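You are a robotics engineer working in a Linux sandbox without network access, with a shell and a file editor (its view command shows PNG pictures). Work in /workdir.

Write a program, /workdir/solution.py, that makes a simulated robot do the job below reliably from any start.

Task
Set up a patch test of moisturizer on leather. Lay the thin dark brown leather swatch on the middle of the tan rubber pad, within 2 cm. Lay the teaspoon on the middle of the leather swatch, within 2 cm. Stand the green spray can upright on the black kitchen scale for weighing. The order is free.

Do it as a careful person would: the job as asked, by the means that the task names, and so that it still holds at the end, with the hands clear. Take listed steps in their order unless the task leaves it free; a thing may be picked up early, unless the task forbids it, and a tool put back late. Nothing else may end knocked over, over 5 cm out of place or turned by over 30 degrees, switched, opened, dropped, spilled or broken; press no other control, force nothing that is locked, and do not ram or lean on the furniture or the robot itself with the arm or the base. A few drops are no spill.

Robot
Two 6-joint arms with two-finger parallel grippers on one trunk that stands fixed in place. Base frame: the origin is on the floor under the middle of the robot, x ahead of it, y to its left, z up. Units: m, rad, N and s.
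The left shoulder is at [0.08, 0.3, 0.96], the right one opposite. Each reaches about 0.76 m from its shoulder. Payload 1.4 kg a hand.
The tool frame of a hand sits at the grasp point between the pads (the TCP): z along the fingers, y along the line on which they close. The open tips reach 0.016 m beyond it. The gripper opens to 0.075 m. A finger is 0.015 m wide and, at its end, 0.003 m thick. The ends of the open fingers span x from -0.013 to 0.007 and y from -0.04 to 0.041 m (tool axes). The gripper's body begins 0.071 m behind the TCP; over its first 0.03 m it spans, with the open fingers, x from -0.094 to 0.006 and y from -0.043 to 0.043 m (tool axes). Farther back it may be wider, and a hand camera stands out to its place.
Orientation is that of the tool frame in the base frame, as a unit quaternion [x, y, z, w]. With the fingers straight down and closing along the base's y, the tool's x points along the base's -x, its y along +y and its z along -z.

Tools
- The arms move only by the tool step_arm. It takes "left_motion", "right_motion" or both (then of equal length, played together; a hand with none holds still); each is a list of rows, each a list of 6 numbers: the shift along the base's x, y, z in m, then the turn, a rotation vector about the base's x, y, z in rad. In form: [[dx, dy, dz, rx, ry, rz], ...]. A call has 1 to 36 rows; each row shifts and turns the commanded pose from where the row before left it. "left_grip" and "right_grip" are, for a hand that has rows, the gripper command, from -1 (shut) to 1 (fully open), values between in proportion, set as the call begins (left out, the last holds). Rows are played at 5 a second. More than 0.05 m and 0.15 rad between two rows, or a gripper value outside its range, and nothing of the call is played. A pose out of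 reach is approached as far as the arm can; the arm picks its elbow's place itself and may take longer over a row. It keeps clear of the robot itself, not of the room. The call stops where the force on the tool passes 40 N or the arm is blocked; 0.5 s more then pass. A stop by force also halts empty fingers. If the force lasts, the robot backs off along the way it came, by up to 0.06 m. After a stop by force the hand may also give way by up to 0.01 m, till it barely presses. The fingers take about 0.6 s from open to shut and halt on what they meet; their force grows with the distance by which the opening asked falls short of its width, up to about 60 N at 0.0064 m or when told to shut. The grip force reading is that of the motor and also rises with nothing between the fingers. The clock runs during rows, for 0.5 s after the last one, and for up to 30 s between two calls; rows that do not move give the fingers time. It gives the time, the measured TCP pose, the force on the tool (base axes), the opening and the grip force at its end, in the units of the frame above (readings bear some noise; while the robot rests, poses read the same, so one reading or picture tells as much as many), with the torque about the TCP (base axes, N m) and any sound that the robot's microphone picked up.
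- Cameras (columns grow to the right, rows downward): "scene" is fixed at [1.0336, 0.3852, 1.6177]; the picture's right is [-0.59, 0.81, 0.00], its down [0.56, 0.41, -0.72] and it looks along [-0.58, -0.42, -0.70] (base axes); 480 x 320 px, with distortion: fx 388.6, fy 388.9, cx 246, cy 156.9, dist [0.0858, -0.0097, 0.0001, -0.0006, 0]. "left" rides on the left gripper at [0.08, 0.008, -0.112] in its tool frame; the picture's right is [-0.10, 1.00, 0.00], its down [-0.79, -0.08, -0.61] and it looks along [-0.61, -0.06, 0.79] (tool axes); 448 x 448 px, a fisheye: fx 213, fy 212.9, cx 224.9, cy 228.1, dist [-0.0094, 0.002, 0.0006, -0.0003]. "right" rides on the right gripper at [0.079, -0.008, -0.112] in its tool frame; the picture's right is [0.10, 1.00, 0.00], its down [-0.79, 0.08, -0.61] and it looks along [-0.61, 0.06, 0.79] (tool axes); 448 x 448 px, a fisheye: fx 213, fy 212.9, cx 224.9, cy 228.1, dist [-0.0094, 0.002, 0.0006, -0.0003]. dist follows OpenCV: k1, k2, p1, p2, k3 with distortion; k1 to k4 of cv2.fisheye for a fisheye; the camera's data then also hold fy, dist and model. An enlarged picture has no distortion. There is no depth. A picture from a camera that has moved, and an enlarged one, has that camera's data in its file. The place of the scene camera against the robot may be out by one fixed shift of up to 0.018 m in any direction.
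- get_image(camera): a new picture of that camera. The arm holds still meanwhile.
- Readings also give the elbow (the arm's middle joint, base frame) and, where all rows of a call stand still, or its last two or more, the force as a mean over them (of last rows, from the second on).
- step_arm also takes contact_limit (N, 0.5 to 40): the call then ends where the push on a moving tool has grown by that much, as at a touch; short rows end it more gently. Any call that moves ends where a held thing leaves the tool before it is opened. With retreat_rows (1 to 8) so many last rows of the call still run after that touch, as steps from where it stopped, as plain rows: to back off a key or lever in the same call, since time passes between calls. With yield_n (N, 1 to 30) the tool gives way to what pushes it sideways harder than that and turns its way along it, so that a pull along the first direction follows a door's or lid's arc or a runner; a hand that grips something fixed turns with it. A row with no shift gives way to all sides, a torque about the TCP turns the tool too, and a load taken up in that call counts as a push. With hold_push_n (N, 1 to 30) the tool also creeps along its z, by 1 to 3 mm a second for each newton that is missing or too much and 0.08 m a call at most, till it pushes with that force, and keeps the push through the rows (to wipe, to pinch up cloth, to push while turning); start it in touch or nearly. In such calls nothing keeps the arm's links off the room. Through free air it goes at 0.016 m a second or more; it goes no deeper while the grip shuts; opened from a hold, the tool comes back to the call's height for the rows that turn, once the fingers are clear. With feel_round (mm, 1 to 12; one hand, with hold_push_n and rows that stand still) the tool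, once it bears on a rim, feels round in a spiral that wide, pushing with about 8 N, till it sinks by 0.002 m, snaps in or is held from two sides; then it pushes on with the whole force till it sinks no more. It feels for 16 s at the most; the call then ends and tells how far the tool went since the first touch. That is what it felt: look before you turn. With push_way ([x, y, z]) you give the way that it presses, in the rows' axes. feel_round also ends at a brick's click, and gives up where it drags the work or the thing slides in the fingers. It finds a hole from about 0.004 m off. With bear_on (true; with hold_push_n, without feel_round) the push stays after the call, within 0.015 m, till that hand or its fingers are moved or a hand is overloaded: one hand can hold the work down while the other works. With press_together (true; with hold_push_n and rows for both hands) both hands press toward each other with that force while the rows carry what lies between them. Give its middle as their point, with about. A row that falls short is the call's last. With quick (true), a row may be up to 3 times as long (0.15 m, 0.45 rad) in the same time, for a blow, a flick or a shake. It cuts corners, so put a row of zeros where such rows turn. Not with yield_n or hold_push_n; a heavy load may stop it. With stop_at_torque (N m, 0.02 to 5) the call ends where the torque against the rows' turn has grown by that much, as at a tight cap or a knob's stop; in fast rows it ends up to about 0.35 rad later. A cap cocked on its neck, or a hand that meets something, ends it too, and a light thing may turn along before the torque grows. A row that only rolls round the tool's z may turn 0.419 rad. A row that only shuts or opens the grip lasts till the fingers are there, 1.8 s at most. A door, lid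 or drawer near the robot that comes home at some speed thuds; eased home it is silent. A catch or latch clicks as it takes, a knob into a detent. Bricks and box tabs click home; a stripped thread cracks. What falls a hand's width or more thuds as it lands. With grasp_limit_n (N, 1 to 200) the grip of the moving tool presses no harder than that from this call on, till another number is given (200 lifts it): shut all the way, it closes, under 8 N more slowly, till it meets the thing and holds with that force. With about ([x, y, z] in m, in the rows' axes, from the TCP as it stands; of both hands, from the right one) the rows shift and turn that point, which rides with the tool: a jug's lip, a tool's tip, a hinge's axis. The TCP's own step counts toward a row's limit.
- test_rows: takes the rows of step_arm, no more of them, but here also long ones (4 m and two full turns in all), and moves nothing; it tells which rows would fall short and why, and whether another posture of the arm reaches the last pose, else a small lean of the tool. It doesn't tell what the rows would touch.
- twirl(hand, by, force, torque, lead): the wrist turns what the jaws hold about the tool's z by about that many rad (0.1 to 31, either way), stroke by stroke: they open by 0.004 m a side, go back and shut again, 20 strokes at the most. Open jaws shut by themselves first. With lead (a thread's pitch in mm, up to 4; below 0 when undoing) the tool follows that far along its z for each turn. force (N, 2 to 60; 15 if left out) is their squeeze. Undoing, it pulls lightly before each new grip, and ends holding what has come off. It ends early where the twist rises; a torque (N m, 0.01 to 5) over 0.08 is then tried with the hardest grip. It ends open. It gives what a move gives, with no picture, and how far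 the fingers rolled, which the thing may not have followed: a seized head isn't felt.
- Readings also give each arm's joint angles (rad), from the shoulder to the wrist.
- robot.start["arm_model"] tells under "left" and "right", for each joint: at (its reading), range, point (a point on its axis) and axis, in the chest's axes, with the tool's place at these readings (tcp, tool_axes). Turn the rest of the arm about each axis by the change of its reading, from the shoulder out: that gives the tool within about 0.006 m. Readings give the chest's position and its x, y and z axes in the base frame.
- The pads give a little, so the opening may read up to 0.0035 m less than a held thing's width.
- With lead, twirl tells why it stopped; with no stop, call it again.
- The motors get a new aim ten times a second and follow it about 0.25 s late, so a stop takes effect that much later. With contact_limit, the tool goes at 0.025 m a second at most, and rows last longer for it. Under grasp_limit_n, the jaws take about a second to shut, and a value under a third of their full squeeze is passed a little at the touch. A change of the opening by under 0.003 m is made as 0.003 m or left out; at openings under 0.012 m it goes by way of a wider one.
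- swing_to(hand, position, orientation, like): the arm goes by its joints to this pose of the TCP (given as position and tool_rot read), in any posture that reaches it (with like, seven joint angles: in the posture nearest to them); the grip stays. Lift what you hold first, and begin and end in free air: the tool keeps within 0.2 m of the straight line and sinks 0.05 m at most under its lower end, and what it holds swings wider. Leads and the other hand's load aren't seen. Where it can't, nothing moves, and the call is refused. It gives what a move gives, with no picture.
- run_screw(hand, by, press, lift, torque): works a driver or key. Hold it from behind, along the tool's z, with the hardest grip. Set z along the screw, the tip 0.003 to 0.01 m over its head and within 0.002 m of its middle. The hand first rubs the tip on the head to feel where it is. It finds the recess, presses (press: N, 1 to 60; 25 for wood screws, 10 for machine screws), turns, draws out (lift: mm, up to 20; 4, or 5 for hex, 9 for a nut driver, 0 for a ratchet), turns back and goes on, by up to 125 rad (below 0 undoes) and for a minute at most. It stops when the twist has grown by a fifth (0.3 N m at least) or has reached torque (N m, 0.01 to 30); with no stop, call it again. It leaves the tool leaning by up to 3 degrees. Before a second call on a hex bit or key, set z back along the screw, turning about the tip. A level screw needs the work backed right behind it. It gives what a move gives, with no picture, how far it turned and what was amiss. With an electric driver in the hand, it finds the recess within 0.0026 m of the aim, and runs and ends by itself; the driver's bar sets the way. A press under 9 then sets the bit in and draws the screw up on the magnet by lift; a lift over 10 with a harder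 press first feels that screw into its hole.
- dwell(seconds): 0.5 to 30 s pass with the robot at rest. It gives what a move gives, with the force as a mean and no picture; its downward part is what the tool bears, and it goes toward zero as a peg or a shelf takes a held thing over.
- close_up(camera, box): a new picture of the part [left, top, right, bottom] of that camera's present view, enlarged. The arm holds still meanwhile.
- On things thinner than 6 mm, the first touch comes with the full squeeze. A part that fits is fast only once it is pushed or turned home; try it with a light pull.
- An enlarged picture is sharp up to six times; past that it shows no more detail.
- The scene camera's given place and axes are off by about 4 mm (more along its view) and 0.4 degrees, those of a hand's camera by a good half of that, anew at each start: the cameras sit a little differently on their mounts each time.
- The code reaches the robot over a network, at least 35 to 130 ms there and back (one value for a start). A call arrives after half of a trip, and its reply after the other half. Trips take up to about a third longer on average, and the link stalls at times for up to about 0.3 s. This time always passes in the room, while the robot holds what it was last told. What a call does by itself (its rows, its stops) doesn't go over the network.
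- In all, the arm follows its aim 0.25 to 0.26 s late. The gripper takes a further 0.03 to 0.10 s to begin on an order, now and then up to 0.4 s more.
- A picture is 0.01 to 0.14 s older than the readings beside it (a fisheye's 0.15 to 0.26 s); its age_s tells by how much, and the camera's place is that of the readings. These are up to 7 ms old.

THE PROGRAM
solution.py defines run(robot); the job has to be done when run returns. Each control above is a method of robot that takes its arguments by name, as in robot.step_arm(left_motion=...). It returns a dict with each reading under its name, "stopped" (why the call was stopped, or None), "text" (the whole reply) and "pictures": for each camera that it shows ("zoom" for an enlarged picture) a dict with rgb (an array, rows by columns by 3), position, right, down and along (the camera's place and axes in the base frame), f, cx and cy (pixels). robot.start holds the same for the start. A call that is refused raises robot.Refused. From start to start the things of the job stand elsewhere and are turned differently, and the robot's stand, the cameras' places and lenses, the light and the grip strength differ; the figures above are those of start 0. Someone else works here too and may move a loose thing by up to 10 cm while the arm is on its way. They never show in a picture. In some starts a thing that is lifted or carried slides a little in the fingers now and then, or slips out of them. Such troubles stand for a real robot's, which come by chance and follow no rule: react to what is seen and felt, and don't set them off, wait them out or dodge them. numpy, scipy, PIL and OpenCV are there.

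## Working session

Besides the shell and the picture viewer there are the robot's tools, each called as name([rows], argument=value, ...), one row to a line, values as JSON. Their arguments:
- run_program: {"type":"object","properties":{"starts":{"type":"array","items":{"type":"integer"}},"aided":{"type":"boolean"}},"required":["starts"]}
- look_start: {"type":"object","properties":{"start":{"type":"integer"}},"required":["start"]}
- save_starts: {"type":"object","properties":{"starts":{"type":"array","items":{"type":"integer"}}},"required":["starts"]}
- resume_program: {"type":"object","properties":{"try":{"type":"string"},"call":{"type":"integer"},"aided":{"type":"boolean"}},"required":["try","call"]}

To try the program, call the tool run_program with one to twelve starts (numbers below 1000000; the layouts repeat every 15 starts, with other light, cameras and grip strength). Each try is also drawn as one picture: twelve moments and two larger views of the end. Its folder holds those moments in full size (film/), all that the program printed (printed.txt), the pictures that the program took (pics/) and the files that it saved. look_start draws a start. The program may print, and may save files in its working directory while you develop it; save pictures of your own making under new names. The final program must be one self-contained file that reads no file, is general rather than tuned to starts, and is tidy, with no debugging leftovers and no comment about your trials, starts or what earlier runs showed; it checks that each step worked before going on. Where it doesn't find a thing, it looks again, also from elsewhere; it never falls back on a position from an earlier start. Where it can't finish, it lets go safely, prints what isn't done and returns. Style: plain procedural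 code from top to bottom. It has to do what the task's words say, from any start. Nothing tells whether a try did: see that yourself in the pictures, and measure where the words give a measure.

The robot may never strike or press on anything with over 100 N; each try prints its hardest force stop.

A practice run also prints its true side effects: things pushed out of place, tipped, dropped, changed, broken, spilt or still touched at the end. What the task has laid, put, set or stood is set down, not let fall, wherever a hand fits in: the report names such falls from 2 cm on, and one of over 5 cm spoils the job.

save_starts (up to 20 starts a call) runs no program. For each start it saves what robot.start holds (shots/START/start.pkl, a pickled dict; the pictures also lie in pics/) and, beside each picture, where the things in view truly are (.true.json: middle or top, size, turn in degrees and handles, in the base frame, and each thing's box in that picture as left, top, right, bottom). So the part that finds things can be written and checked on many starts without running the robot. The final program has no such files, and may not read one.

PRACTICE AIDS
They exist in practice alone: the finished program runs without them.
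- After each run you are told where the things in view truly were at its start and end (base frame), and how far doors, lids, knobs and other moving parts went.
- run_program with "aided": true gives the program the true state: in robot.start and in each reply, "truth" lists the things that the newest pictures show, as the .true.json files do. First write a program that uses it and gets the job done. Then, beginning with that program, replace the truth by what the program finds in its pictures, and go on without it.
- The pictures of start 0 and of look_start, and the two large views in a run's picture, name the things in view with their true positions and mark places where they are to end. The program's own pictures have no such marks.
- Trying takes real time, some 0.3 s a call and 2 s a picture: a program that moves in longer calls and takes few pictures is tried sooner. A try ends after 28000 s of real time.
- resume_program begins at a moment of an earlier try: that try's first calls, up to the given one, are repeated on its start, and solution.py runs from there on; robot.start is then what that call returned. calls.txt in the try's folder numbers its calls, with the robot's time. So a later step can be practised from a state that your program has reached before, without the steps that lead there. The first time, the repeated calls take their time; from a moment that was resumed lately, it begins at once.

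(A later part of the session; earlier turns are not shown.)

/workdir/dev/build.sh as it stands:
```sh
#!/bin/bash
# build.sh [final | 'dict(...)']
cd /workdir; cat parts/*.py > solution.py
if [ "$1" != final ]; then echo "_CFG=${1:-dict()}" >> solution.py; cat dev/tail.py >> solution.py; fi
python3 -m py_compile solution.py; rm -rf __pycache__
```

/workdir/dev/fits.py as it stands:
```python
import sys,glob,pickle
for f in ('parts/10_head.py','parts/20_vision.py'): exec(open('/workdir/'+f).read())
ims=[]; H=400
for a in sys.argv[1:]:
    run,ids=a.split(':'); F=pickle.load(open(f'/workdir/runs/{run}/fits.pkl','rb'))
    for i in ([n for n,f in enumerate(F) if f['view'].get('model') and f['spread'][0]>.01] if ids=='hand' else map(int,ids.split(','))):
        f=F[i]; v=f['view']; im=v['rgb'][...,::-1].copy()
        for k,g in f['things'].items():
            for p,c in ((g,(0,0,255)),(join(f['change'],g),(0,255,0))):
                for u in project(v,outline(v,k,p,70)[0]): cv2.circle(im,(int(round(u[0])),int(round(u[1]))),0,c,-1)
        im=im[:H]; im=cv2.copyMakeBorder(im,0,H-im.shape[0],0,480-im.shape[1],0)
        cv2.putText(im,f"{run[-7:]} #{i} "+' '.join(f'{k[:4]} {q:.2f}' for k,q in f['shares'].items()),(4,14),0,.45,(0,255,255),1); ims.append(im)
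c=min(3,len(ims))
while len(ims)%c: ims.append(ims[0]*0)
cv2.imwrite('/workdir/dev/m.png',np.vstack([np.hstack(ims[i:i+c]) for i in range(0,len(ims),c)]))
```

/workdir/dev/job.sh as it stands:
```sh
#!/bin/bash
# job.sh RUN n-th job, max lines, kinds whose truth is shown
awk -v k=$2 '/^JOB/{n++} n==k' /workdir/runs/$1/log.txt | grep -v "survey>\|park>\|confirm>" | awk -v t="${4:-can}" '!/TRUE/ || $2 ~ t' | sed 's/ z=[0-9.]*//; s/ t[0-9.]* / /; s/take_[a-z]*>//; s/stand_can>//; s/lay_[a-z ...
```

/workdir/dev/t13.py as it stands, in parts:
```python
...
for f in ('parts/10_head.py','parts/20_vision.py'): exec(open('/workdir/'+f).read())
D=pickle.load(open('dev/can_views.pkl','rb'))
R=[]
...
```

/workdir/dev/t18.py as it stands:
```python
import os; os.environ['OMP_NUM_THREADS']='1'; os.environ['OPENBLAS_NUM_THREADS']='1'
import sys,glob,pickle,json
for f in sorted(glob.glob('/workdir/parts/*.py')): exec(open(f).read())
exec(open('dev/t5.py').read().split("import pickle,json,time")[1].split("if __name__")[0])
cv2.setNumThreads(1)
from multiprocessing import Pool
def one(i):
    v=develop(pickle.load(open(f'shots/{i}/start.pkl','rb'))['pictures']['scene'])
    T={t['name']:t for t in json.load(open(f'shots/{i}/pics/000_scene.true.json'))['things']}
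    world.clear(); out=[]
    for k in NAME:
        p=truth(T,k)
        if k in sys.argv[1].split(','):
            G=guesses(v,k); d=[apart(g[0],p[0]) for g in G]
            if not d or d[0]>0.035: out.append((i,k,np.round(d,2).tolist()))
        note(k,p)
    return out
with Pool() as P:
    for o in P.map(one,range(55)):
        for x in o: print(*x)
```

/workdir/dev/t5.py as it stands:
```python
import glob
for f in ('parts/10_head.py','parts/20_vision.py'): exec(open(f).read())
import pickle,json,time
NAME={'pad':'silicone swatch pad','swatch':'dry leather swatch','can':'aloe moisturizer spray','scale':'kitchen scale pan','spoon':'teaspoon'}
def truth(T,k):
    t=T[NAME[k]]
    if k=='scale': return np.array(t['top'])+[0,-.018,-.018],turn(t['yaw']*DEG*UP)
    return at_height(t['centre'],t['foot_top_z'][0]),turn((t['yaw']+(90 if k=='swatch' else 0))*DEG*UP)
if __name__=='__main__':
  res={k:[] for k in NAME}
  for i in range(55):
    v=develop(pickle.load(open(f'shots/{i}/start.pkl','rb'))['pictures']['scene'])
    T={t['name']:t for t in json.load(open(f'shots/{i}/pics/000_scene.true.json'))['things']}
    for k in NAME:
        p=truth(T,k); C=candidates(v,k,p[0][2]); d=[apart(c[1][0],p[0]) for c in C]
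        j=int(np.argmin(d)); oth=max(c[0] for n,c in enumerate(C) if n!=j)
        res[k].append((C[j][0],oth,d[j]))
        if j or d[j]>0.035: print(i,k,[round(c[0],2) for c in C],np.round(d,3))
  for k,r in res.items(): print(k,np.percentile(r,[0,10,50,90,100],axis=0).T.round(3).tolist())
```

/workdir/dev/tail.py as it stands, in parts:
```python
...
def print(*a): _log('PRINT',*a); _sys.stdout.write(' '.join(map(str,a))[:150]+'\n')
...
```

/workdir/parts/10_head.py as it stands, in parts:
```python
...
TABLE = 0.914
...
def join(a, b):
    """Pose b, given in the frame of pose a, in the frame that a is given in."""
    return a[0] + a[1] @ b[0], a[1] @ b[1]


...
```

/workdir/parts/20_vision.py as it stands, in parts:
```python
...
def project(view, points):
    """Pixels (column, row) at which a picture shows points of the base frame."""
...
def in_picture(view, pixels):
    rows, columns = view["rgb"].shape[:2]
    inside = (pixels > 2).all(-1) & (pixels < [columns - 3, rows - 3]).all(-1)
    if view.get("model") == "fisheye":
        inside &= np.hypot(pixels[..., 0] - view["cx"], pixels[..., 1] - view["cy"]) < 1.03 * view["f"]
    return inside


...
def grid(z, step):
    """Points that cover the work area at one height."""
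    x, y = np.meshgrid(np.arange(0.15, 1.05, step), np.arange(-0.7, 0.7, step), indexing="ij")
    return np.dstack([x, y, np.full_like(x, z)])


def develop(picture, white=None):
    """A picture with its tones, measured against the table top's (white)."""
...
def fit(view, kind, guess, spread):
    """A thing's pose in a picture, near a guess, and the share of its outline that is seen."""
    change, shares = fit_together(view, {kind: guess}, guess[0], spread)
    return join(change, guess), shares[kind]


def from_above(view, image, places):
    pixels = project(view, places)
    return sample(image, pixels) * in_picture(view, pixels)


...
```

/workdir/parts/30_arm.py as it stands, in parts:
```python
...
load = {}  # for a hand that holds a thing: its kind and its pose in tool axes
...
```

```bash
cd /workdir; for a in "010_start9 40" "017_start11 168" "017_start14 172"; do set -- $a; echo "== $1"; sed -n "$(($2-9)),$(($2+0))p" runs/$1/log.txt | grep -v "fit#" | sed 's/ z=[0-9.]*//' | cut -c1-170; done; dev/build.sh
```

```text
== 010_start9
    TRUE pot [0.51, -0.07, 0.962] -90.0 0 [0.914, 1.009]
c20 t28.6 take_swatch>grip>move l n4 d=[0 0 40] p=[456 -30 1036] F=[0.0, 0.0, -2.7] gap=0.001/57.0 
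    TRUE swatch [0.511, -0.071, 1.033] -90.0 3 [1.026, 1.039]
c21 t29.6 take_swatch>grip>move l n2 d=[-1 1 14] p=[455 -28 1049] F=[0.7, -2.2, -2.5] gap=0.001/57.1 
    TRUE swatch [0.51, -0.07, 1.048] -90.0 2 [1.044, 1.051]
c22 t34.8 bring>lay_swatch>travel l n21 d=[-6 278 -38] p=[449 249 1024] F=[-0.2, 0.0, 1.9] gap=0.0/40.6 stopped in row 21 (left hand): the held thing left the tool; the c
    TRUE swatch [0.532, 0.223, 0.927] -68.0 0 [0.926, 0.928]
c23 t36.2 bring>withdraw l n3 d=[0 0 0] p=[448 249 1024] F=[-0.13, 0.09, -0.01] gap=0.024/0.0 
c24 t38.1 bring>withdraw>move l n7 d=[-60 20 33] p=[390 269 1060] F=[1.9, -1.5, 1.0] gap=0.024/0.0 
PRINT the swatch has slipped out of the left hand
== 017_start11
c108 t124.5 take_spoon>grip l n7 d=[0 0 0] p=[520 321 934] F=[-1.74, -0.28, 1.15] gap=0.0052/23.0 
    TRUE spoon [0.526, 0.307, 0.921] 1.0 15 [0.91, 0.932]
c109 t125.9 move l n4 d=[0 0 40] p=[517 320 961] F=[-5.5, -0.5, -3.4] gap=0.0052/23.5 
    TRUE spoon [0.523, 0.307, 0.948] 1.0 15 [0.935, 0.96]
c110 t126.9 move l n2 d=[3 1 13] p=[519 321 971] F=[4.5, -0.6, -0.1] gap=0.0052/22.9 
    TRUE spoon [0.526, 0.307, 0.957] 1.0 15 [0.945, 0.969]
c112 t129.0 lay_spoon>travel l n15 d=[34 -174 15] p=[534 277 992] F=[0.1, 1.0, 0.1] gap=0.0/44.0 stopped in row 4 (left hand): the held thing left the tool; the commanded
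    TRUE spoon [0.508, 0.288, 0.921] 0.0 18 [0.91, 0.933]
PRINT the spoon has slipped out of the left hand
== 017_start14
c108 t124.1 take_spoon l n2 d=[0 0 8] p=[399 156 931] F=[-1.3, 0.1, 4.5] gap=0.028/0.1 
c110 t127.8 take_spoon>grip l n7 d=[0 0 0] p=[401 155 931] F=[0.12, -1.31, 3.79] gap=0.0053/28.0 
    TRUE spoon [0.394, 0.154, 0.921] 2.0 18 [0.91, 0.933]
c111 t129.2 move l n4 d=[0 0 40] p=[399 157 957] F=[-1.5, 1.9, -2.1] gap=0.0053/27.6 
    TRUE spoon [0.391, 0.157, 0.946] 3.0 19 [0.932, 0.96]
c112 t130.9 move l n3 d=[3 -3 15] p=[402 155 970] F=[0.4, -0.2, 0.2] gap=0.0003/0.0 stopped in row 3 (left hand): the held thing left the tool; the commanded pose is now 
    TRUE spoon [0.385, 0.156, 0.921] 10.0 5 [0.913, 0.929]
PRINT the spoon has slipped out of the left hand
```

run_program(starts=[8,13,16,55,56,57,58,59,60,61,62,63], aided=true)

```text
start 8: the program ran to its end; ended at 140 s after 126 calls; force stops 0; side effects: none; picture: runs/018_start8/film.png
truly, at the start (base frame, m): dry leather swatch middle [0.61, -0.17, 1.01], turned -90.0 degrees; silicone swatch pad middle [0.558, 0.035, 0.92], turned 111.0 degrees; teaspoon middle [0.609, 0.298, 0.921], turned 0.0 degrees; aloe moisturizer spray middle [0.57, -0.382, 1.009], turned 98.0 degrees; kitchen scale pan top [0.83, -0.163, 0.932], turned 0.0 degrees; cotton bud pot middle [0.61, -0.17, 0.961], turned -90.0 degrees; aloe spray collar middle [0.57, -0.382, 1.111], turned to 0.0 degrees (shut 0.0, open 35.0); aloe spray button middle [0.57, -0.382, 1.126], slid to -0.0 (shut 0.0, open 0.004); envelope middle [0.845, 0.285, 0.914], its own corners [[0.755, 0.38, 0.914], [0.837, 0.154, 0.917], [0.935, 0.19, 0.917], [0.853, 0.416, 0.914]], 100% lying open
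truly, at the end (base frame, m): dry leather swatch middle [0.559, 0.039, 0.927], turned -69.0 degrees; silicone swatch pad middle [0.558, 0.035, 0.92], turned 111.0 degrees; teaspoon middle [0.562, 0.036, 0.935], turned -10.0 degrees; aloe moisturizer spray middle [0.801, -0.189, 1.027], turned 130.0 degrees; kitchen scale pan top [0.83, -0.163, 0.932], turned 0.0 degrees; cotton bud pot middle [0.61, -0.17, 0.962], turned -90.0 degrees
truly, parts that move: aloe spray collar turns from 0 (shut) to 35 (open) degrees: 0 at the start, 0 to 0 on the way, 0 at the end; aloe spray button slides from 0 (shut) to 4 (open) mm: -0 at the start, -0 to -0 on the way, -0 at the end; kitchen scale tare button slides from 0 (shut) to 2 (open) mm: -0 at the start, -0 to -0 on the way, -0 at the end

start 13: the program ran to its end; ended at 184 s after 168 calls; force stops 0; side effects: none; picture: runs/018_start13/film.png
truly, at the start (base frame, m): dry leather swatch middle [0.46, -0.07, 1.01], turned -90.0 degrees; silicone swatch pad middle [0.455, 0.137, 0.92], turned 102.0 degrees; teaspoon middle [0.459, 0.371, 0.921], turned 0.0 degrees; aloe moisturizer spray middle [0.41, -0.192, 1.009], turned -149.0 degrees; kitchen scale pan top [0.68, -0.065, 0.932], turned 0.0 degrees; aloe spray collar middle [0.41, -0.192, 1.111], turned to 0.0 degrees (shut 0.0, open 35.0); aloe spray button middle [0.41, -0.192, 1.126], slid to -0.0 (shut 0.0, open 0.004); cotton bud pot middle [0.46, -0.07, 0.961], turned -90.0 degrees; envelope middle [0.695, 0.385, 0.914], its own corners [[0.605, 0.48, 0.914], [0.687, 0.254, 0.917], [0.785, 0.29, 0.917], [0.703, 0.516, 0.914]], 100% lying open
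truly, at the end (base frame, m): dry leather swatch middle [0.448, 0.135, 0.927], turned -65.0 degrees; silicone swatch pad middle [0.455, 0.137, 0.92], turned 102.0 degrees; teaspoon middle [0.448, 0.136, 0.935], turned -1.0 degrees; aloe moisturizer spray middle [0.69, -0.062, 1.027], turned -145.0 degrees; kitchen scale pan top [0.68, -0.065, 0.932], turned 0.0 degrees; cotton bud pot middle [0.46, -0.07, 0.962], turned -90.0 degrees
truly, parts that move: aloe spray collar turns from 0 (shut) to 35 (open) degrees: 0 at the start, 0 to 0 on the way, 0 at the end; aloe spray button slides from 0 (shut) to 4 (open) mm: -0 at the start, -0 to -0 on the way, -0 at the end; kitchen scale tare button slides from 0 (shut) to 2 (open) mm: -0 at the start, -0 to -0 on the way, -0 at the end

start 16: the program ran to its end; ended at 161 s after 135 calls; force stops 0; side effects: none; picture: runs/018_start16/film.png
truly, at the start (base frame, m): dry leather swatch middle [0.61, -0.17, 1.01], turned -90.0 degrees; silicone swatch pad middle [0.549, 0.004, 0.92], turned -38.0 degrees; teaspoon middle [0.533, 0.32, 0.921], turned 0.0 degrees; aloe moisturizer spray middle [0.683, -0.366, 1.009], turned 10.0 degrees; kitchen scale pan top [0.782, -0.132, 0.932], turned 0.0 degrees; cotton bud pot middle [0.61, -0.17, 0.961], turned -90.0 degrees; aloe spray collar middle [0.683, -0.366, 1.111], turned to 0.0 degrees (shut 0.0, open 35.0); aloe spray button middle [0.683, -0.366, 1.126], slid to -0.0 (shut 0.0, open 0.004); kitchen scale middle [0.782, -0.15, 0.923], turned 0.0 degrees; kitchen scale tare button middle [0.837, -0.236, 0.933], slid to -0.0 (shut 0.0, open 0.002); envelope middle [0.845, 0.285, 0.914], its own corners [[0.755, 0.38, 0.914], [0.837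, 0.154, 0.917], [0.935, 0.19, 0.917], [0.853, 0.416, 0.914]], 100% lying open
truly, at the end (base frame, m): dry leather swatch middle [0.547, 0.002, 0.927], turned -64.0 degrees; silicone swatch pad middle [0.549, 0.004, 0.92], turned -38.0 degrees; teaspoon middle [0.555, -0.005, 0.935], turned -20.0 degrees; aloe moisturizer spray middle [0.76, -0.169, 1.027], turned 50.0 degrees; kitchen scale pan top [0.782, -0.132, 0.932], turned 0.0 degrees; cotton bud pot middle [0.61, -0.17, 0.962], turned -90.0 degrees
truly, parts that move: aloe spray collar turns from 0 (shut) to 35 (open) degrees: 0 at the start, 0 to 0 on the way, 0 at the end; aloe spray button slides from 0 (shut) to 4 (open) mm: -0 at the start, -0 to -0 on the way, -0 at the end; kitchen scale tare button slides from 0 (shut) to 2 (open) mm: -0 at the start, -0 to -0 on the way, -0 at the end

start 55: the program ran to its end; ended at 162 s after 134 calls; force stops 0; side effects: none; picture: runs/018_start55/film.png
truly, at the start (base frame, m): dry leather swatch middle [0.61, -0.07, 1.01], turned -90.0 degrees; silicone swatch pad middle [0.528, 0.122, 0.92], turned 93.0 degrees; teaspoon middle [0.522, 0.234, 0.921], turned 0.0 degrees; aloe moisturizer spray middle [0.688, -0.257, 1.009], turned 15.0 degrees; kitchen scale pan top [0.764, -0.032, 0.932], turned 0.0 degrees; cotton bud pot middle [0.61, -0.07, 0.961], turned -90.0 degrees; aloe spray collar middle [0.688, -0.257, 1.111], turned to 0.0 degrees (shut 0.0, open 35.0); aloe spray button middle [0.688, -0.257, 1.126], slid to -0.0 (shut 0.0, open 0.004); kitchen scale middle [0.764, -0.05, 0.923], turned 0.0 degrees
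truly, at the end (base frame, m): dry leather swatch middle [0.531, 0.126, 0.927], turned -89.0 degrees; silicone swatch pad middle [0.528, 0.122, 0.92], turned 93.0 degrees; teaspoon middle [0.532, 0.128, 0.935], turned -22.0 degrees; aloe moisturizer spray middle [0.747, -0.059, 1.027], turned 53.0 degrees; kitchen scale pan top [0.764, -0.032, 0.932], turned 0.0 degrees; cotton bud pot middle [0.61, -0.07, 0.962], turned -90.0 degrees
truly, parts that move: aloe spray collar turns from 0 (shut) to 35 (open) degrees: 0 at the start, 0 to 0 on the way, 0 at the end; aloe spray button slides from 0 (shut) to 4 (open) mm: -0 at the start, -0 to -0 on the way, -0 at the end; kitchen scale tare button slides from 0 (shut) to 2 (open) mm: -0 at the start, -0 to -0 on the way, -0 at the end

start 56: the program ran to its end; ended at 165 s after 136 calls; force stops 0; side effects: none; picture: runs/018_start56/film.png
truly, at the start (base frame, m): dry leather swatch middle [0.61, -0.17, 1.01], turned -90.0 degrees; silicone swatch pad middle [0.552, 0.13, 0.92], turned 92.0 degrees; teaspoon middle [0.526, 0.309, 0.921], turned 0.0 degrees; aloe moisturizer spray middle [0.559, -0.279, 1.009], turned 1.0 degrees; kitchen scale pan top [0.796, -0.132, 0.932], turned 0.0 degrees; cotton bud pot middle [0.61, -0.17, 0.961], turned -90.0 degrees; aloe spray collar middle [0.559, -0.279, 1.111], turned to 0.0 degrees (shut 0.0, open 35.0); aloe spray button middle [0.559, -0.279, 1.126], slid to -0.0 (shut 0.0, open 0.004)
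truly, at the end (base frame, m): dry leather swatch middle [0.552, 0.132, 0.927], turned -78.0 degrees; silicone swatch pad middle [0.552, 0.13, 0.92], turned 92.0 degrees; teaspoon middle [0.553, 0.133, 0.935], turned -10.0 degrees; aloe moisturizer spray middle [0.786, -0.171, 1.027], turned 33.0 degrees; kitchen scale pan top [0.796, -0.132, 0.932], turned 0.0 degrees; cotton bud pot middle [0.61, -0.17, 0.962], turned -90.0 degrees
truly, parts that move: aloe spray collar turns from 0 (shut) to 35 (open) degrees: 0 at the start, 0 to 0 on the way, 0 at the end; aloe spray button slides from 0 (shut) to 4 (open) mm: -0 at the start, -0 to -0 on the way, -0 at the end; kitchen scale tare button slides from 0 (shut) to 2 (open) mm: -0 at the start, -0 to -0 on the way, -0 at the end

start 57: the program ran to its end; ended at 156 s after 136 calls; force stops 0; side effects: none; picture: runs/018_start57/film.png
truly, at the start (base frame, m): dry leather swatch middle [0.61, -0.07, 1.01], turned -90.0 degrees; silicone swatch pad middle [0.54, 0.207, 0.92], turned 152.0 degrees; teaspoon middle [0.588, 0.42, 0.921], turned 0.0 degrees; aloe moisturizer spray middle [0.646, -0.329, 1.009], turned 152.0 degrees; kitchen scale pan top [0.761, -0.032, 0.932], turned 0.0 degrees; cotton bud pot middle [0.61, -0.07, 0.961], turned -90.0 degrees; aloe spray collar middle [0.646, -0.329, 1.111], turned to 0.0 degrees (shut 0.0, open 35.0); aloe spray button middle [0.646, -0.329, 1.126], slid to -0.0 (shut 0.0, open 0.004); kitchen scale middle [0.761, -0.05, 0.923], turned 0.0 degrees
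truly, at the end (base frame, m): dry leather swatch middle [0.537, 0.202, 0.927], turned -53.0 degrees; silicone swatch pad middle [0.54, 0.207, 0.92], turned 152.0 degrees; teaspoon middle [0.547, 0.203, 0.935], turned 11.0 degrees; aloe moisturizer spray middle [0.734, -0.059, 1.027], turned -163.0 degrees; kitchen scale pan top [0.761, -0.032, 0.932], turned 0.0 degrees; cotton bud pot middle [0.61, -0.07, 0.962], turned -90.0 degrees
truly, parts that move: aloe spray collar turns from 0 (shut) to 35 (open) degrees: 0 at the start, 0 to 0 on the way, 0 at the end; aloe spray button slides from 0 (shut) to 4 (open) mm: -0 at the start, -0 to -0 on the way, -0 at the end; kitchen scale tare button slides from 0 (shut) to 2 (open) mm: -0 at the start, -0 to -0 on the way, -0 at the end

start 58: the program ran to its end; ended at 142 s after 125 calls; force stops 0; side effects: none; picture: runs/018_start58/film.png
truly, at the start (base frame, m): dry leather swatch middle [0.46, -0.07, 1.01], turned -90.0 degrees; silicone swatch pad middle [0.455, 0.137, 0.92], turned 102.0 degrees; teaspoon middle [0.459, 0.371, 0.921], turned 0.0 degrees; aloe moisturizer spray middle [0.41, -0.192, 1.009], turned -149.0 degrees; kitchen scale pan top [0.68, -0.065, 0.932], turned 0.0 degrees; aloe spray collar middle [0.41, -0.192, 1.111], turned to 0.0 degrees (shut 0.0, open 35.0); aloe spray button middle [0.41, -0.192, 1.126], slid to -0.0 (shut 0.0, open 0.004); cotton bud pot middle [0.46, -0.07, 0.961], turned -90.0 degrees; envelope middle [0.695, 0.385, 0.914], its own corners [[0.605, 0.48, 0.914], [0.687, 0.254, 0.917], [0.785, 0.29, 0.917], [0.703, 0.516, 0.914]], 100% lying open
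truly, at the end (base frame, m): dry leather swatch middle [0.454, 0.133, 0.927], turned -66.0 degrees; silicone swatch pad middle [0.455, 0.137, 0.92], turned 102.0 degrees; teaspoon middle [0.454, 0.132, 0.935], turned 0.0 degrees; aloe moisturizer spray middle [0.685, -0.065, 1.027], turned -138.0 degrees; kitchen scale pan top [0.68, -0.065, 0.932], turned 0.0 degrees; cotton bud pot middle [0.46, -0.07, 0.962], turned -90.0 degrees; envelope middle [0.695, 0.385, 0.914], its own corners [[0.605, 0.48, 0.914], [0.687, 0.254, 0.917], [0.785, 0.29, 0.917], [0.703, 0.516, 0.914]], 100% lying open
truly, parts that move: aloe spray collar turns from 0 (shut) to 35 (open) degrees: 0 at the start, 0 to 0 on the way, 0 at the end; aloe spray button slides from 0 (shut) to 4 (open) mm: -0 at the start, -0 to -0 on the way, -0 at the end; kitchen scale tare button slides from 0 (shut) to 2 (open) mm: -0 at the start, -0 to -0 on the way, -0 at the end

start 59: the program ran to its end; ended at 148 s after 128 calls; force stops 0; side effects: none; picture: runs/018_start59/film.png
truly, at the start (base frame, m): dry leather swatch middle [0.46, -0.22, 1.01], turned -90.0 degrees; silicone swatch pad middle [0.466, -0.006, 0.92], turned 126.0 degrees; teaspoon middle [0.483, 0.19, 0.921], turned 0.0 degrees; aloe moisturizer spray middle [0.444, -0.46, 1.009], turned 70.0 degrees; kitchen scale pan top [0.68, -0.231, 0.932], turned 0.0 degrees; aloe spray collar middle [0.444, -0.46, 1.111], turned to 0.0 degrees (shut 0.0, open 35.0); aloe spray button middle [0.444, -0.46, 1.126], slid to -0.0 (shut 0.0, open 0.004); cotton bud pot middle [0.46, -0.22, 0.961], turned -90.0 degrees; envelope middle [0.695, 0.235, 0.914], its own corners [[0.605, 0.33, 0.914],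 [0.687, 0.104, 0.917], [0.785, 0.14, 0.917], [0.703, 0.366, 0.914]], 100% lying open
truly, at the end (base frame, m): dry leather swatch middle [0.46, -0.01, 0.927], turned -68.0 degrees; silicone swatch pad middle [0.466, -0.006, 0.92], turned 126.0 degrees; teaspoon middle [0.46, -0.013, 0.935], turned -1.0 degrees; aloe moisturizer spray middle [0.677, -0.236, 1.027], turned 100.0 degrees; kitchen scale pan top [0.68, -0.231, 0.932], turned 0.0 degrees; cotton bud pot middle [0.46, -0.22, 0.962], turned -90.0 degrees; aloe spray collar middle [0.677, -0.236, 1.129], turned to 0.0 degrees (shut 0.0, open 35.0); aloe spray button middle [0.677, -0.236, 1.144], slid to -0.0 (shut 0.0, open 0.004); kitchen scale middle [0.68, -0.249, 0.923], turned 0.0 degrees; envelope middle [0.695, 0.235, 0.914], its own corners [[0.605, 0.33, 0.914], [0.687, 0.104, 0.917], [0.785, 0.14, 0.917], [0.703, 0.366, 0.914]], 100% lying open
truly, parts that move: aloe spray collar turns from 0 (shut) to 35 (open) degrees: 0 at the start, 0 to 0 on the way, 0 at the end; aloe spray button slides from 0 (shut) to 4 (open) mm: -0 at the start, -0 to -0 on the way, -0 at the end; kitchen scale tare button slides from 0 (shut) to 2 (open) mm: -0 at the start, -0 to -0 on the way, -0 at the end

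start 60: the program ran to its end; ended at 152 s after 147 calls; force stops 0; side effects: none; picture: runs/018_start60/film.png
truly, at the start (base frame, m): dry leather swatch middle [0.61, -0.07, 1.01], turned -90.0 degrees; silicone swatch pad middle [0.522, 0.104, 0.92], turned 172.0 degrees; teaspoon middle [0.616, 0.264, 0.921], turned 0.0 degrees; aloe moisturizer spray middle [0.666, -0.235, 1.009], turned 87.0 degrees; kitchen scale pan top [0.744, -0.032, 0.932], turned 0.0 degrees; cotton bud pot middle [0.61, -0.07, 0.961], turned -90.0 degrees; aloe spray collar middle [0.666, -0.235, 1.111], turned to 0.0 degrees (shut 0.0, open 35.0); aloe spray button middle [0.666, -0.235, 1.126], slid to -0.0 (shut 0.0, open 0.004); kitchen scale middle [0.744, -0.05, 0.923], turned 0.0 degrees; kitchen scale tare button middle [0.799, -0.136, 0.933], slid to -0.0 (shut 0.0, open 0.002)
truly, at the end (base frame, m): dry leather swatch middle [0.521, 0.107, 0.927], turned -81.0 degrees; silicone swatch pad middle [0.522, 0.104, 0.92], turned 172.0 degrees; teaspoon middle [0.523, 0.106, 0.935], turned -18.0 degrees; aloe moisturizer spray middle [0.735, -0.056, 1.027], turned 132.0 degrees; kitchen scale pan top [0.744, -0.032, 0.932], turned 0.0 degrees; cotton bud pot middle [0.61, -0.07, 0.962], turned -90.0 degrees
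truly, parts that move: aloe spray collar turns from 0 (shut) to 35 (open) degrees: 0 at the start, 0 to 0 on the way, 0 at the end; aloe spray button slides from 0 (shut) to 4 (open) mm: -0 at the start, -0 to -0 on the way, -0 at the end; kitchen scale tare button slides from 0 (shut) to 2 (open) mm: -0 at the start, -0 to -0 on the way, -0 at the end

start 61: the program ran to its end; ended at 379 s after 347 calls; force stops 0; side effects: none; picture: runs/018_start61/film.png
truly, at the start (base frame, m): dry leather swatch middle [0.61, -0.17, 1.01], turned -90.0 degrees; silicone swatch pad middle [0.549, 0.004, 0.92], turned -38.0 degrees; teaspoon middle [0.533, 0.32, 0.921], turned 0.0 degrees; aloe moisturizer spray middle [0.683, -0.366, 1.009], turned 10.0 degrees; kitchen scale pan top [0.782, -0.132, 0.932], turned 0.0 degrees; cotton bud pot middle [0.61, -0.17, 0.961], turned -90.0 degrees; aloe spray collar middle [0.683, -0.366, 1.111], turned to 0.0 degrees (shut 0.0, open 35.0); aloe spray button middle [0.683, -0.366, 1.126], slid to -0.0 (shut 0.0, open 0.004); kitchen scale middle [0.782, -0.15, 0.923], turned 0.0 degrees; kitchen scale tare button middle [0.837, -0.236, 0.933], slid to -0.0 (shut 0.0, open 0.002)
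truly, at the end (base frame, m): dry leather swatch middle [0.546, 0.002, 0.927], turned -65.0 degrees; silicone swatch pad middle [0.549, 0.004, 0.92], turned -38.0 degrees; teaspoon middle [0.516, 0.322, 0.921], turned 0.0 degrees; aloe moisturizer spray middle [0.78, -0.166, 1.027], turned 49.0 degrees; kitchen scale pan top [0.782, -0.132, 0.932], turned 0.0 degrees; cotton bud pot middle [0.61, -0.17, 0.962], turned -90.0 degrees
truly, parts that move: aloe spray collar turns from 0 (shut) to 35 (open) degrees: 0 at the start, 0 to 0 on the way, 0 at the end; aloe spray button slides from 0 (shut) to 4 (open) mm: -0 at the start, -0 to -0 on the way, -0 at the end; kitchen scale tare button slides from 0 (shut) to 2 (open) mm: -0 at the start, -0 to -0 on the way, -0 at the end
the right hand does not see the can where it should be
the right hand does not see the can where it should be
the right hand does not see the can where it should be
the spoon has slipped out of the left hand
the left hand does not see the spoon where it should be
the left hand does not see the spoon where it should be
the left hand does not see the spoon where it should be
the left hand does not see the spoon where it should be
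the spoon has slipped out of the left hand
the left hand does not see the spoon where it should be
Not done: the spoon on the swatch

start 62: the program ran to its end; ended at 212 s after 199 calls; force stops 0; side effects: none; picture: runs/018_start62/film.png
truly, at the start (base frame, m): dry leather swatch middle [0.46, -0.12, 1.01], turned -90.0 degrees; silicone swatch pad middle [0.466, 0.029, 0.92], turned 97.0 degrees; teaspoon middle [0.442, 0.189, 0.921], turned 0.0 degrees; aloe moisturizer spray middle [0.473, -0.283, 1.009], turned -141.0 degrees; kitchen scale pan top [0.68, -0.135, 0.932], turned 0.0 degrees; aloe spray collar middle [0.473, -0.283, 1.111], turned to 0.0 degrees (shut 0.0, open 35.0); aloe spray button middle [0.473, -0.283, 1.126], slid to -0.0 (shut 0.0, open 0.004); envelope middle [0.695, 0.335, 0.914], its own corners [[0.605, 0.43, 0.914], [0.687, 0.204, 0.917], [0.785, 0.24, 0.917], [0.703, 0.466, 0.914]], 100% lying open; cotton bud pot middle [0.46, -0.12, 0.961], turned -90.0 degrees
truly, at the end (base frame, m): dry leather swatch middle [0.464, 0.028, 0.927], turned -75.0 degrees; silicone swatch pad middle [0.466, 0.029, 0.92], turned 97.0 degrees; teaspoon middle [0.466, 0.028, 0.935], turned -6.0 degrees; aloe moisturizer spray middle [0.684, -0.14, 1.027], turned -128.0 degrees; kitchen scale pan top [0.68, -0.135, 0.932], turned 0.0 degrees; cotton bud pot middle [0.46, -0.12, 0.962], turned -90.0 degrees; envelope middle [0.695, 0.335, 0.914], its own corners [[0.605, 0.43, 0.914], [0.687, 0.204, 0.917], [0.785, 0.24, 0.917], [0.703, 0.466, 0.914]], 100% lying open
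truly, parts that move: aloe spray collar turns from 0 (shut) to 35 (open) degrees: 0 at the start, 0 to 0 on the way, 0 at the end; aloe spray button slides from 0 (shut) to 4 (open) mm: -0 at the start, -0 to -0 on the way, -0 at the end; kitchen scale tare button slides from 0 (shut) to 2 (open) mm: -0 at the start, -0 to -0 on the way, -0 at the end
the left hand does not see the spoon where it should be
the right hand does not see the spoon where it should be

start 63: the program ran to its end; ended at 148 s after 125 calls; force stops 0; side effects: none; picture: runs/018_start63/film.png
truly, at the start (base frame, m): dry leather swatch middle [0.61, -0.07, 1.01], turned -90.0 degrees; silicone swatch pad middle [0.54, 0.117, 0.92], turned -82.0 degrees; teaspoon middle [0.561, 0.407, 0.921], turned 0.0 degrees; aloe moisturizer spray middle [0.561, -0.272, 1.009], turned 38.0 degrees; kitchen scale pan top [0.751, -0.032, 0.932], turned 0.0 degrees; aloe spray collar middle [0.561, -0.272, 1.111], turned to 0.0 degrees (shut 0.0, open 35.0); aloe spray button middle [0.561, -0.272, 1.126], slid to -0.0 (shut 0.0, open 0.004); cotton bud pot middle [0.61, -0.07, 0.961], turned -90.0 degrees
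truly, at the end (base frame, m): dry leather swatch middle [0.541, 0.121, 0.927], turned -87.0 degrees; silicone swatch pad middle [0.54, 0.117, 0.92], turned -82.0 degrees; teaspoon middle [0.542, 0.12, 0.935], turned -21.0 degrees; aloe moisturizer spray middle [0.741, -0.061, 1.027], turned 76.0 degrees; kitchen scale pan top [0.751, -0.032, 0.932], turned 0.0 degrees; cotton bud pot middle [0.61, -0.07, 0.962], turned -90.0 degrees
truly, parts that move: aloe spray collar turns from 0 (shut) to 35 (open) degrees: 0 at the start, 0 to 0 on the way, 0 at the end; aloe spray button slides from 0 (shut) to 4 (open) mm: -0 at the start, -0 to -0 on the way, -0 at the end; kitchen scale tare button slides from 0 (shut) to 2 (open) mm: -0 at the start, -0 to -0 on the way, -0 at the end
```

```bash
cd /workdir; grep -n "^JOB" runs/018_start61/log.txt | cut -c1-12 | tr '\n' ' '; echo; grep "take_can>locate" runs/018_start61/log.txt | head -6 | cut -c1-120; dev/job.sh 018_start61 6 40 spoon 140 | grep -v "lower"; grep "take_spoon>locate" runs/018_start61/log.txt | grep -v "pad=\|swatch=" | awk '{printf "%s %s; ",$1,$4}'; echo;  grep "take_spoon>locate" runs/018_start62/log.txt | cut -c1-100 | head -8
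```

```text
17:JOB swatc 67:JOB can { 90:JOB can { 115:JOB can  139:JOB can  210:JOB spoo 256:JOB spoo 290:JOB spoo 322:JOB spoo 358:JOB spoo 391:JOB spoo 438:JOB spoo 
  fit#28 hand take_can>locate_hand scale=0.53 can=0.90 at [465 -349 976] d=[8 0 -8] rot=[-1.7  2.1 -0.5]
  fit#29 hand take_can>locate_hand can=0.80 at [679 -367 899] d=[0 0 0] rot=[0. 0. 0.]
  fit#30 hand take_can>locate_hand scale=0.64 can=0.87 at [503 -352 959] d=[2 -1 -0] rot=[0.3 0.2 0. ]
  fit#31 hand take_can>locate_hand can=0.70 at [674 -364 914] d=[-1 0 1] rot=[0. 0. 0.]
  fit#32 hand take_can>locate_hand scale=0.32 can=0.35 at [560 -360 963] d=[4 -3 1] rot=[-0.2  0.1 -0.2]
  fit#33 hand take_can>locate_hand can=0.32 at [678 -367 916] d=[1 -0 1] rot=[ 0.1  0.  -0. ]
JOB spoon {'pad': '[538 3 914]', 'scale': '[772 -150 914]', 'swatch': '[536 1 926]', 'pot': '[599 -169 914]', 'can': '[770 -165 932]', 'spoo
c148 travel l n9 d=[205 -36 -109] p=[485 317 988] F=[-0.5, -0.2, 1.3] gap=0.0449/0.1 
c149 travel>move l n2 d=[2 -1 -10] p=[486 315 978] F=[0.7, 0.5, 2.0] gap=0.0449/0.1 
  fit#85 hand locate_hand pad=0.48 scale=0.52 swatch=0.72 can=0.82 spoon=0.84 at [348 331 1007] d=[-4 9 5] rot=[ 1.1  1.4 -1.7]
  fit#86 hand locate_hand spoon=0.81 at [517 322 914] d=[1 0 -1] rot=[0.  0.  0.2]
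c151 move l n6 d=[17 6 -27] p=[505 315 944] F=[-4.5, -0.3, -0.1] gap=0.0281/0.0 
c152 move l n2 d=[3 1 5] p=[507 317 947] F=[-4.2, -1.8, -1.3] gap=0.0281/0.0 
  fit#87 hand locate_hand pad=0.30 scale=0.38 swatch=0.46 can=0.81 spoon=0.40 at [372 324 970] d=[-1 1 0] rot=[ 0.1 -0.2  0. ]
  fit#88 hand locate_hand spoon=0.39 at [522 317 915] d=[0 0 -0] rot=[-0.  -0.   0.1]
c163 take_spoon l n2 d=[0 0 8] p=[508 316 931] F=[-3.3, -1.4, 3.6] gap=0.0281/0.1 
  fit#89 hand locate_hand pad=0.27 scale=0.22 swatch=0.37 can=0.82 spoon=0.43 at [373 323 951] d=[-0 0 1] rot=[ 0.2  0.4 -0.1]
  fit#90 hand locate_hand spoon=0.41 at [523 316 914] d=[0 -0 -0] rot=[ 0.  -0.  -0.1]
c165 take_spoon l n2 d=[-0 3 0] p=[508 316 931] F=[-4.7, -1.2, 3.5] gap=0.0281/0.0 
  fit#91 hand locate_hand pad=0.27 scale=0.26 swatch=0.35 can=0.78 spoon=0.45 at [373 324 949] d=[-0 0 0] rot=[-0.   0.1  0.2]
  fit#92 hand locate_hand spoon=0.44 at [523 317 914] d=[0 -0 -0] rot=[ 0.  -0.  -0.1]
c167 take_spoon l n2 d=[-0 3 0] p=[508 316 931] F=[-5.2, -2.2, 3.7] gap=0.0281/0.0 
  fit#93 hand locate_hand pad=0.24 scale=0.29 swatch=0.31 can=0.76 spoon=0.24 at [376 325 950] d=[3 1 1] rot=[ 0.1  0.3 -0.2]
  fit#94 hand locate_hand spoon=0.43 at [524 316 914] d=[-2 -0 -1] rot=[-0.  -0.1  0.2]
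c169 take_spoon l n2 d=[-0 2 0] p=[507 317 932] F=[-3.8, -1.9, 4.0] gap=0.0281/0.0 
  fit#95 hand locate_hand pad=0.27 scale=0.38 swatch=0.37 can=0.78 spoon=0.26 at [375 326 950] d=[3 0 2] rot=[ 0.1  0.2 -0.2]
  fit#96 hand locate_hand spoon=0.42 at [523 316 914] d=[-3 0 -1] rot=[-0.  -0.2  0.2]
c171 take_spoon l n2 d=[-0 2 0] p=[507 317 931] F=[-5.2, -2.5, 2.6] gap=0.0281/0.1 
c172 grip l n7 d=[0 0 0] p=[508 323 931] F=[-5.04, -1.0, 2.02] gap=0.0056/25.9 
    TRUE spoon [0.534, 0.323, 0.921] 0.0 1 [0.914, 0.928]
c173 move l n4 d=[0 0 40] p=[504 324 953] F=[2.6, -0.7, -0.1] gap=0.0/40.4 stopped in row 4 (left hand): the held thing left the tool
    TRUE spoon [0.525, 0.323, 0.921] 0.0 5 [0.913, 0.929]
PRINT the spoon has slipped out of the left hand
c174  l n3 d=[0 0 0] p=[504 324 953] F=[0.08, -0.22, -0.23] gap=0.0241/0.0 
c175 withdraw>move l n8 d=[-46 1 66] p=[459 324 1012] F=[-0.3, -1.2, -2.7] gap=0.0241/0.0 
fit#86 spoon=0.81; fit#88 spoon=0.39; fit#90 spoon=0.41; fit#92 spoon=0.44; fit#94 spoon=0.43; fit#96 spoon=0.42; fit#105 spoon=0.62; fit#107 spoon=0.50; fit#109 spoon=0.32; fit#111 spoon=0.31; fit#120 spoon=0.69; fit#122 spoon=0.51; fit#124 spoon=0.30; fit#133 spoon=0.57; fit#135 spoon=0.43; fit#137 spoon=0.31; fit#139 spoon=0.32; fit#141 spoon=0.33; fit#150 spoon=0.63; fit#152 spoon=0.54; fit#154 spoon=0.33; fit#163 spoon=0.61; fit#165 spoon=0.46; fit#167 spoon=0.36; fit#169 spoon=0.35; fit#171 spoon=0.35; fit#173 spoon=0.37; fit#182 spoon=0.48; fit#184 spoon=0.33; 
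  fit#80 hand take_spoon>locate_hand pad=1.00 scale=0.35 swatch=0.93 can=0.83 spoon=0.00 at [265 186
  fit#81 hand take_spoon>locate_hand spoon=0.00 at [411 177 910] d=[1 2 1] rot=[-0.  -0.  -0.1]
  fit#95 hand take_spoon>locate_hand pad=0.77 scale=0.50 swatch=0.39 can=0.21 spoon=0.01 at [66 -352
  fit#96 hand take_spoon>locate_hand spoon=0.00 at [212 -380 912] d=[-0 -1 -1] rot=[0. 0. 0.]
  fit#128 hand take_spoon>locate_hand pad=1.01 scale=0.42 swatch=0.96 can=0.75 spoon=0.88 at [339 14
  fit#129 hand take_spoon>locate_hand spoon=0.78 at [476 137 908] d=[-0 -0 -0] rot=[ 0.  -0.   0.1]
  fit#130 hand take_spoon>locate_hand pad=0.81 scale=0.49 swatch=0.96 can=0.82 spoon=0.73 at [337 13
  fit#131 hand take_spoon>locate_hand spoon=0.71 at [467 138 914] d=[0 0 -0] rot=[ 0.  -0.   0.1]
```

```bash
cd /workdir; python3 dev/fits.py 018_start61:33,90,109 018_start62:81,96,131; python3 - <<'E'
import cv2
im=cv2.imread('/workdir/dev/m.png'); cv2.imwrite('/workdir/dev/m.png',im)
E
awk '/^JOB/{n++} n>=3' runs/018_start62/log.txt | grep "JOB\|spoon=\|TRUE spoon\|PRINT" | cut -c1-190 | head -24
```

```text
JOB spoon {'pad': '[448 20 914]', 'scale': '[658 -166 914]', 'swatch': '[445 18 926]', 'pot': '[441 -129 914]', 'can': '[665 -150 932]', 'spoon': '[423 178 914]'}
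    TRUE spoon [0.482, 0.144, 0.921] 2.0 2 [0.914, 0.929]
    TRUE spoon [0.482, 0.144, 0.921] 2.0 1 [0.914, 0.928]
  fit#80 hand take_spoon>locate_hand pad=1.00 scale=0.35 swatch=0.93 can=0.83 spoon=0.00 at [265 186 1054] d=[-12 -3 -3] rot=[ 0.3  0.3 -0.4]
  fit#81 hand take_spoon>locate_hand spoon=0.00 at [411 177 910] d=[1 2 1] rot=[-0.  -0.  -0.1]
PRINT the left hand does not see the spoon where it should be
    TRUE spoon [0.482, 0.144, 0.921] 2.0 0 [0.914, 0.928]
  fit#87 zoom survey>find>measure spoon=0.00 at [420 178 912] d=[-3 -0 -2] rot=[ 0.   0.  -0.2]
  fit#88 zoom survey>find>measure spoon=0.00 at [275 238 917] d=[2 3 3] rot=[ 0.   0.  -1.4]
  fit#89 zoom survey>find>measure spoon=0.00 at [277 160 912] d=[4 -3 -2] rot=[ 0.   0.  -1.1]
  fit#90 zoom survey>find>measure spoon=0.00 at [275 306 916] d=[3 -1 2] rot=[ 0.   0.  -1.4]
  fit#91 zoom survey>find>measure spoon=0.00 at [275 395 916] d=[3 0 2] rot=[0.  0.  1.1]
  fit#92 zoom survey>find>measure spoon=0.36 at [190 -369 929] d=[12 -2 3] rot=[ 0.   0.  -2.3]
  fit#93 zoom survey>find>measure spoon=0.36 at [199 -368 912] d=[6 -1 -2] rot=[0.  0.  0.1]
  fit#94 zoom survey>find>measure spoon=0.19 at [266 -438 927] d=[-4 -13 1] rot=[0.  0.  4.5]
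JOB spoon {'pad': '[448 20 914]', 'scale': '[658 -166 914]', 'swatch': '[445 18 926]', 'pot': '[441 -129 914]', 'can': '[665 -150 932]', 'spoon': '[199 -369 914]'}
  fit#95 hand take_spoon>locate_hand pad=0.77 scale=0.50 swatch=0.39 can=0.21 spoon=0.01 at [66 -352 1040] d=[11 -8 -5] rot=[-0.7 -1.4 -0.6]
  fit#96 hand take_spoon>locate_hand spoon=0.00 at [212 -380 912] d=[-0 -1 -1] rot=[0. 0. 0.]
PRINT the right hand does not see the spoon where it should be
  fit#102 zoom survey>find>measure spoon=0.20 at [199 -379 905] d=[-0 -10 -9] rot=[ 0.   0.  -5.2]
  fit#103 zoom survey>find>measure spoon=0.00 at [276 235 915] d=[3 -2 1] rot=[ 0.   0.  -1.3]
  fit#104 zoom survey>find>measure spoon=0.00 at [277 158 910] d=[5 -7 -4] rot=[ 0.   0.  -1.3]
  fit#105 zoom survey>find>measure spoon=0.00 at [276 396 915] d=[4 1 1] rot=[0.  0.  1.2]
  fit#106 zoom survey>find>measure spoon=0.00 at [275 313 916] d=[3 3 2] rot=[ 0.  0. -1.]
```

View /workdir/dev/m.png

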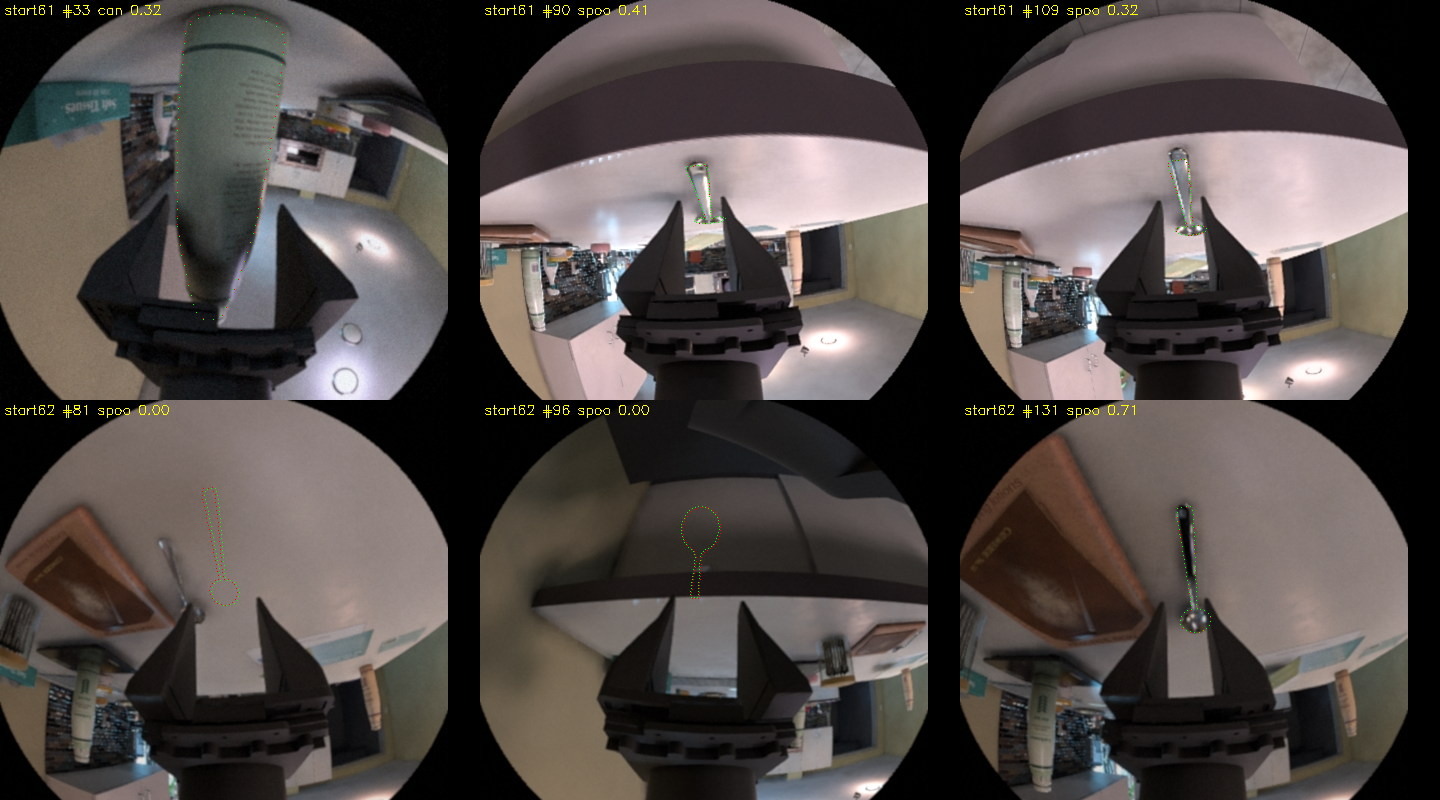

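```bash
cd /workdir; n=$(grep -n "slipped" runs/018_start61/log.txt | tail -1 | cut -d: -f1); sed -n "$((n-6)),$((n))p" runs/018_start61/log.txt | cut -c1-150
cat > /tmp/t20.py <<'E'
exec(open('dev/t18.py').read().split("def one")[0])
def edge(view):
    places=grid(TABLE,0.005)[:70,50:230]
    tone=from_above(view,view['tone'][...,0],places); seen=in_picture(view,project(view,places))
    step=np.where(seen[2:]&seen[:-2],tone[2:]-tone[:-2],np.nan)
    prof=np.array([np.median(s[~np.isnan(s)]) if (~np.isnan(s)).sum()>30 else 0 for s in step])
    return places[1+prof.argmax(),0,0],prof.max(),np.sort(prof[np.abs(np.arange(len(prof))-prof.argmax())>4])[-1]
R={}
for i in range(55):
    v=develop(pickle.load(open(f'shots/{i}/start.pkl','rb'))['pictures']['scene'])
    R.setdefault(i%15,[]).append(np.round(edge(v),2).tolist())
for k in R: print(k,R[k])
D=pickle.load(open('dev/can_views.pkl','rb'))
F=pickle.load(open('runs/018_start61/fits.pkl','rb')); D+=[F[28],F[30],F[32]]
a=[];b=[]
for f0,f in zip(D[::3],D[2::3]):
    p=join(f['change'],f['things']['can']); sp=(0.003, 0.003, 0.002, 0.004, 0.004, 0.01)
    a.append(fit(develop(f['view']),'can',p,sp)[1]); b.append(fit(develop(f['view'],f0['view']['white']),'can',p,sp)[1])
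print(np.round(a,2),np.round(b,2),sep='\n')
E
python3 /tmp/t20.py
```

```text
  fit#173 hand take_spoon>locate_hand spoon=0.37 at [513 319 914] d=[-0 -0 0] rot=[ 0.  -0.1 -0.5]
c320 t348.8 take_spoon l n2 d=[-0 1 -0] p=[495 321 931] z=0.9270 F=[-5.3, -2.1, 2.6] gap=0.0277/0.1 
c321 t352.0 take_spoon>grip l n7 d=[0 0 0] p=[495 324 931] z=0.9268 F=[-2.9, -1.05, 2.03] gap=0.0056/27.1 
    TRUE spoon [0.525, 0.325, 0.921] -1.0 2 [0.914, 0.929]
c322 t354.1 move l n4 d=[0 0 40] p=[492 324 956] z=0.9521 F=[0.9, 0.6, 0.1] gap=0.0/40.7 stopped in row 4 (left hand): the held thing left the tool; t
    TRUE spoon [0.516, 0.322, 0.921] 0.0 18 [0.91, 0.933]
PRINT the spoon has slipped out of the left hand
0 [[0.3, 0.58, 0.28], [0.35, 0.46, 0.19], [0.29, 0.6, 0.24], [0.31, 0.57, 0.33]]
1 [[0.46, 0.52, 0.43], [0.31, 0.64, 0.44], [0.29, 0.93, 0.48], [0.26, 0.54, 0.36]]
2 [[0.3, 1.29, 0.02], [0.29, 1.48, 0.01], [0.32, 0.85, 0.72], [0.29, 1.02, 0.04]]
3 [[0.46, 0.88, 0.53], [0.32, 0.82, 0.24], [0.27, 0.97, 0.48], [0.43, 0.28, 0.07]]
4 [[0.25, 0.87, 0.59], [0.26, 0.94, 0.63], [0.29, 1.24, 0.02], [0.29, 0.82, 0.06]]
5 [[0.26, 0.75, 0.52], [0.26, 0.81, 0.56], [0.31, 0.77, 0.01], [0.31, 0.6, 0.51]]
6 [[0.25, 0.62, 0.59], [0.22, 0.57, 0.54], [0.24, 1.09, 0.52], [0.29, 1.51, 0.02]]
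7 [[0.44, 0.45, 0.41], [0.47, 0.13, 0.02], [0.36, 0.42, 0.37], [0.3, 0.63, 0.38]]
8 [[0.3, 1.08, 0.43], [0.27, 1.11, 0.43], [0.47, 0.56, 0.46], [0.25, 0.59, 0.2]]
9 [[0.36, 0.43, 0.22], [0.25, 0.71, 0.53], [0.17, 0.11, 0.07], [0.34, 0.36, 0.09]]
10 [[0.28, 0.28, 0.24], [0.25, 0.63, 0.3], [0.24, 0.63, 0.05]]
11 [[0.22, 0.78, 0.1], [0.46, 0.47, 0.09], [0.45, 0.5, 0.45]]
12 [[0.25, 0.81, 0.42], [0.32, 0.76, 0.39], [0.28, 0.67, 0.43]]
13 [[0.3, 0.73, 0.22], [0.23, 0.73, 0.7], [0.22, 0.84, 0.64]]
14 [[0.32, 0.94, 0.9], [0.28, 1.23, 0.02], [0.27, 1.11, 0.65]]
[0.75 0.85 0.73 0.68 0.69 0.74 0.76 0.72 0.66 0.67 0.76 0.39 0.68 0.78
 0.69 0.72 0.52 0.78 0.32]
[0.73 0.77 0.66 0.67 0.71 0.74 0.72 0.71 0.68 0.6  0.79 0.66 0.63 0.79
 0.69 0.69 0.54 0.7  0.66]
```

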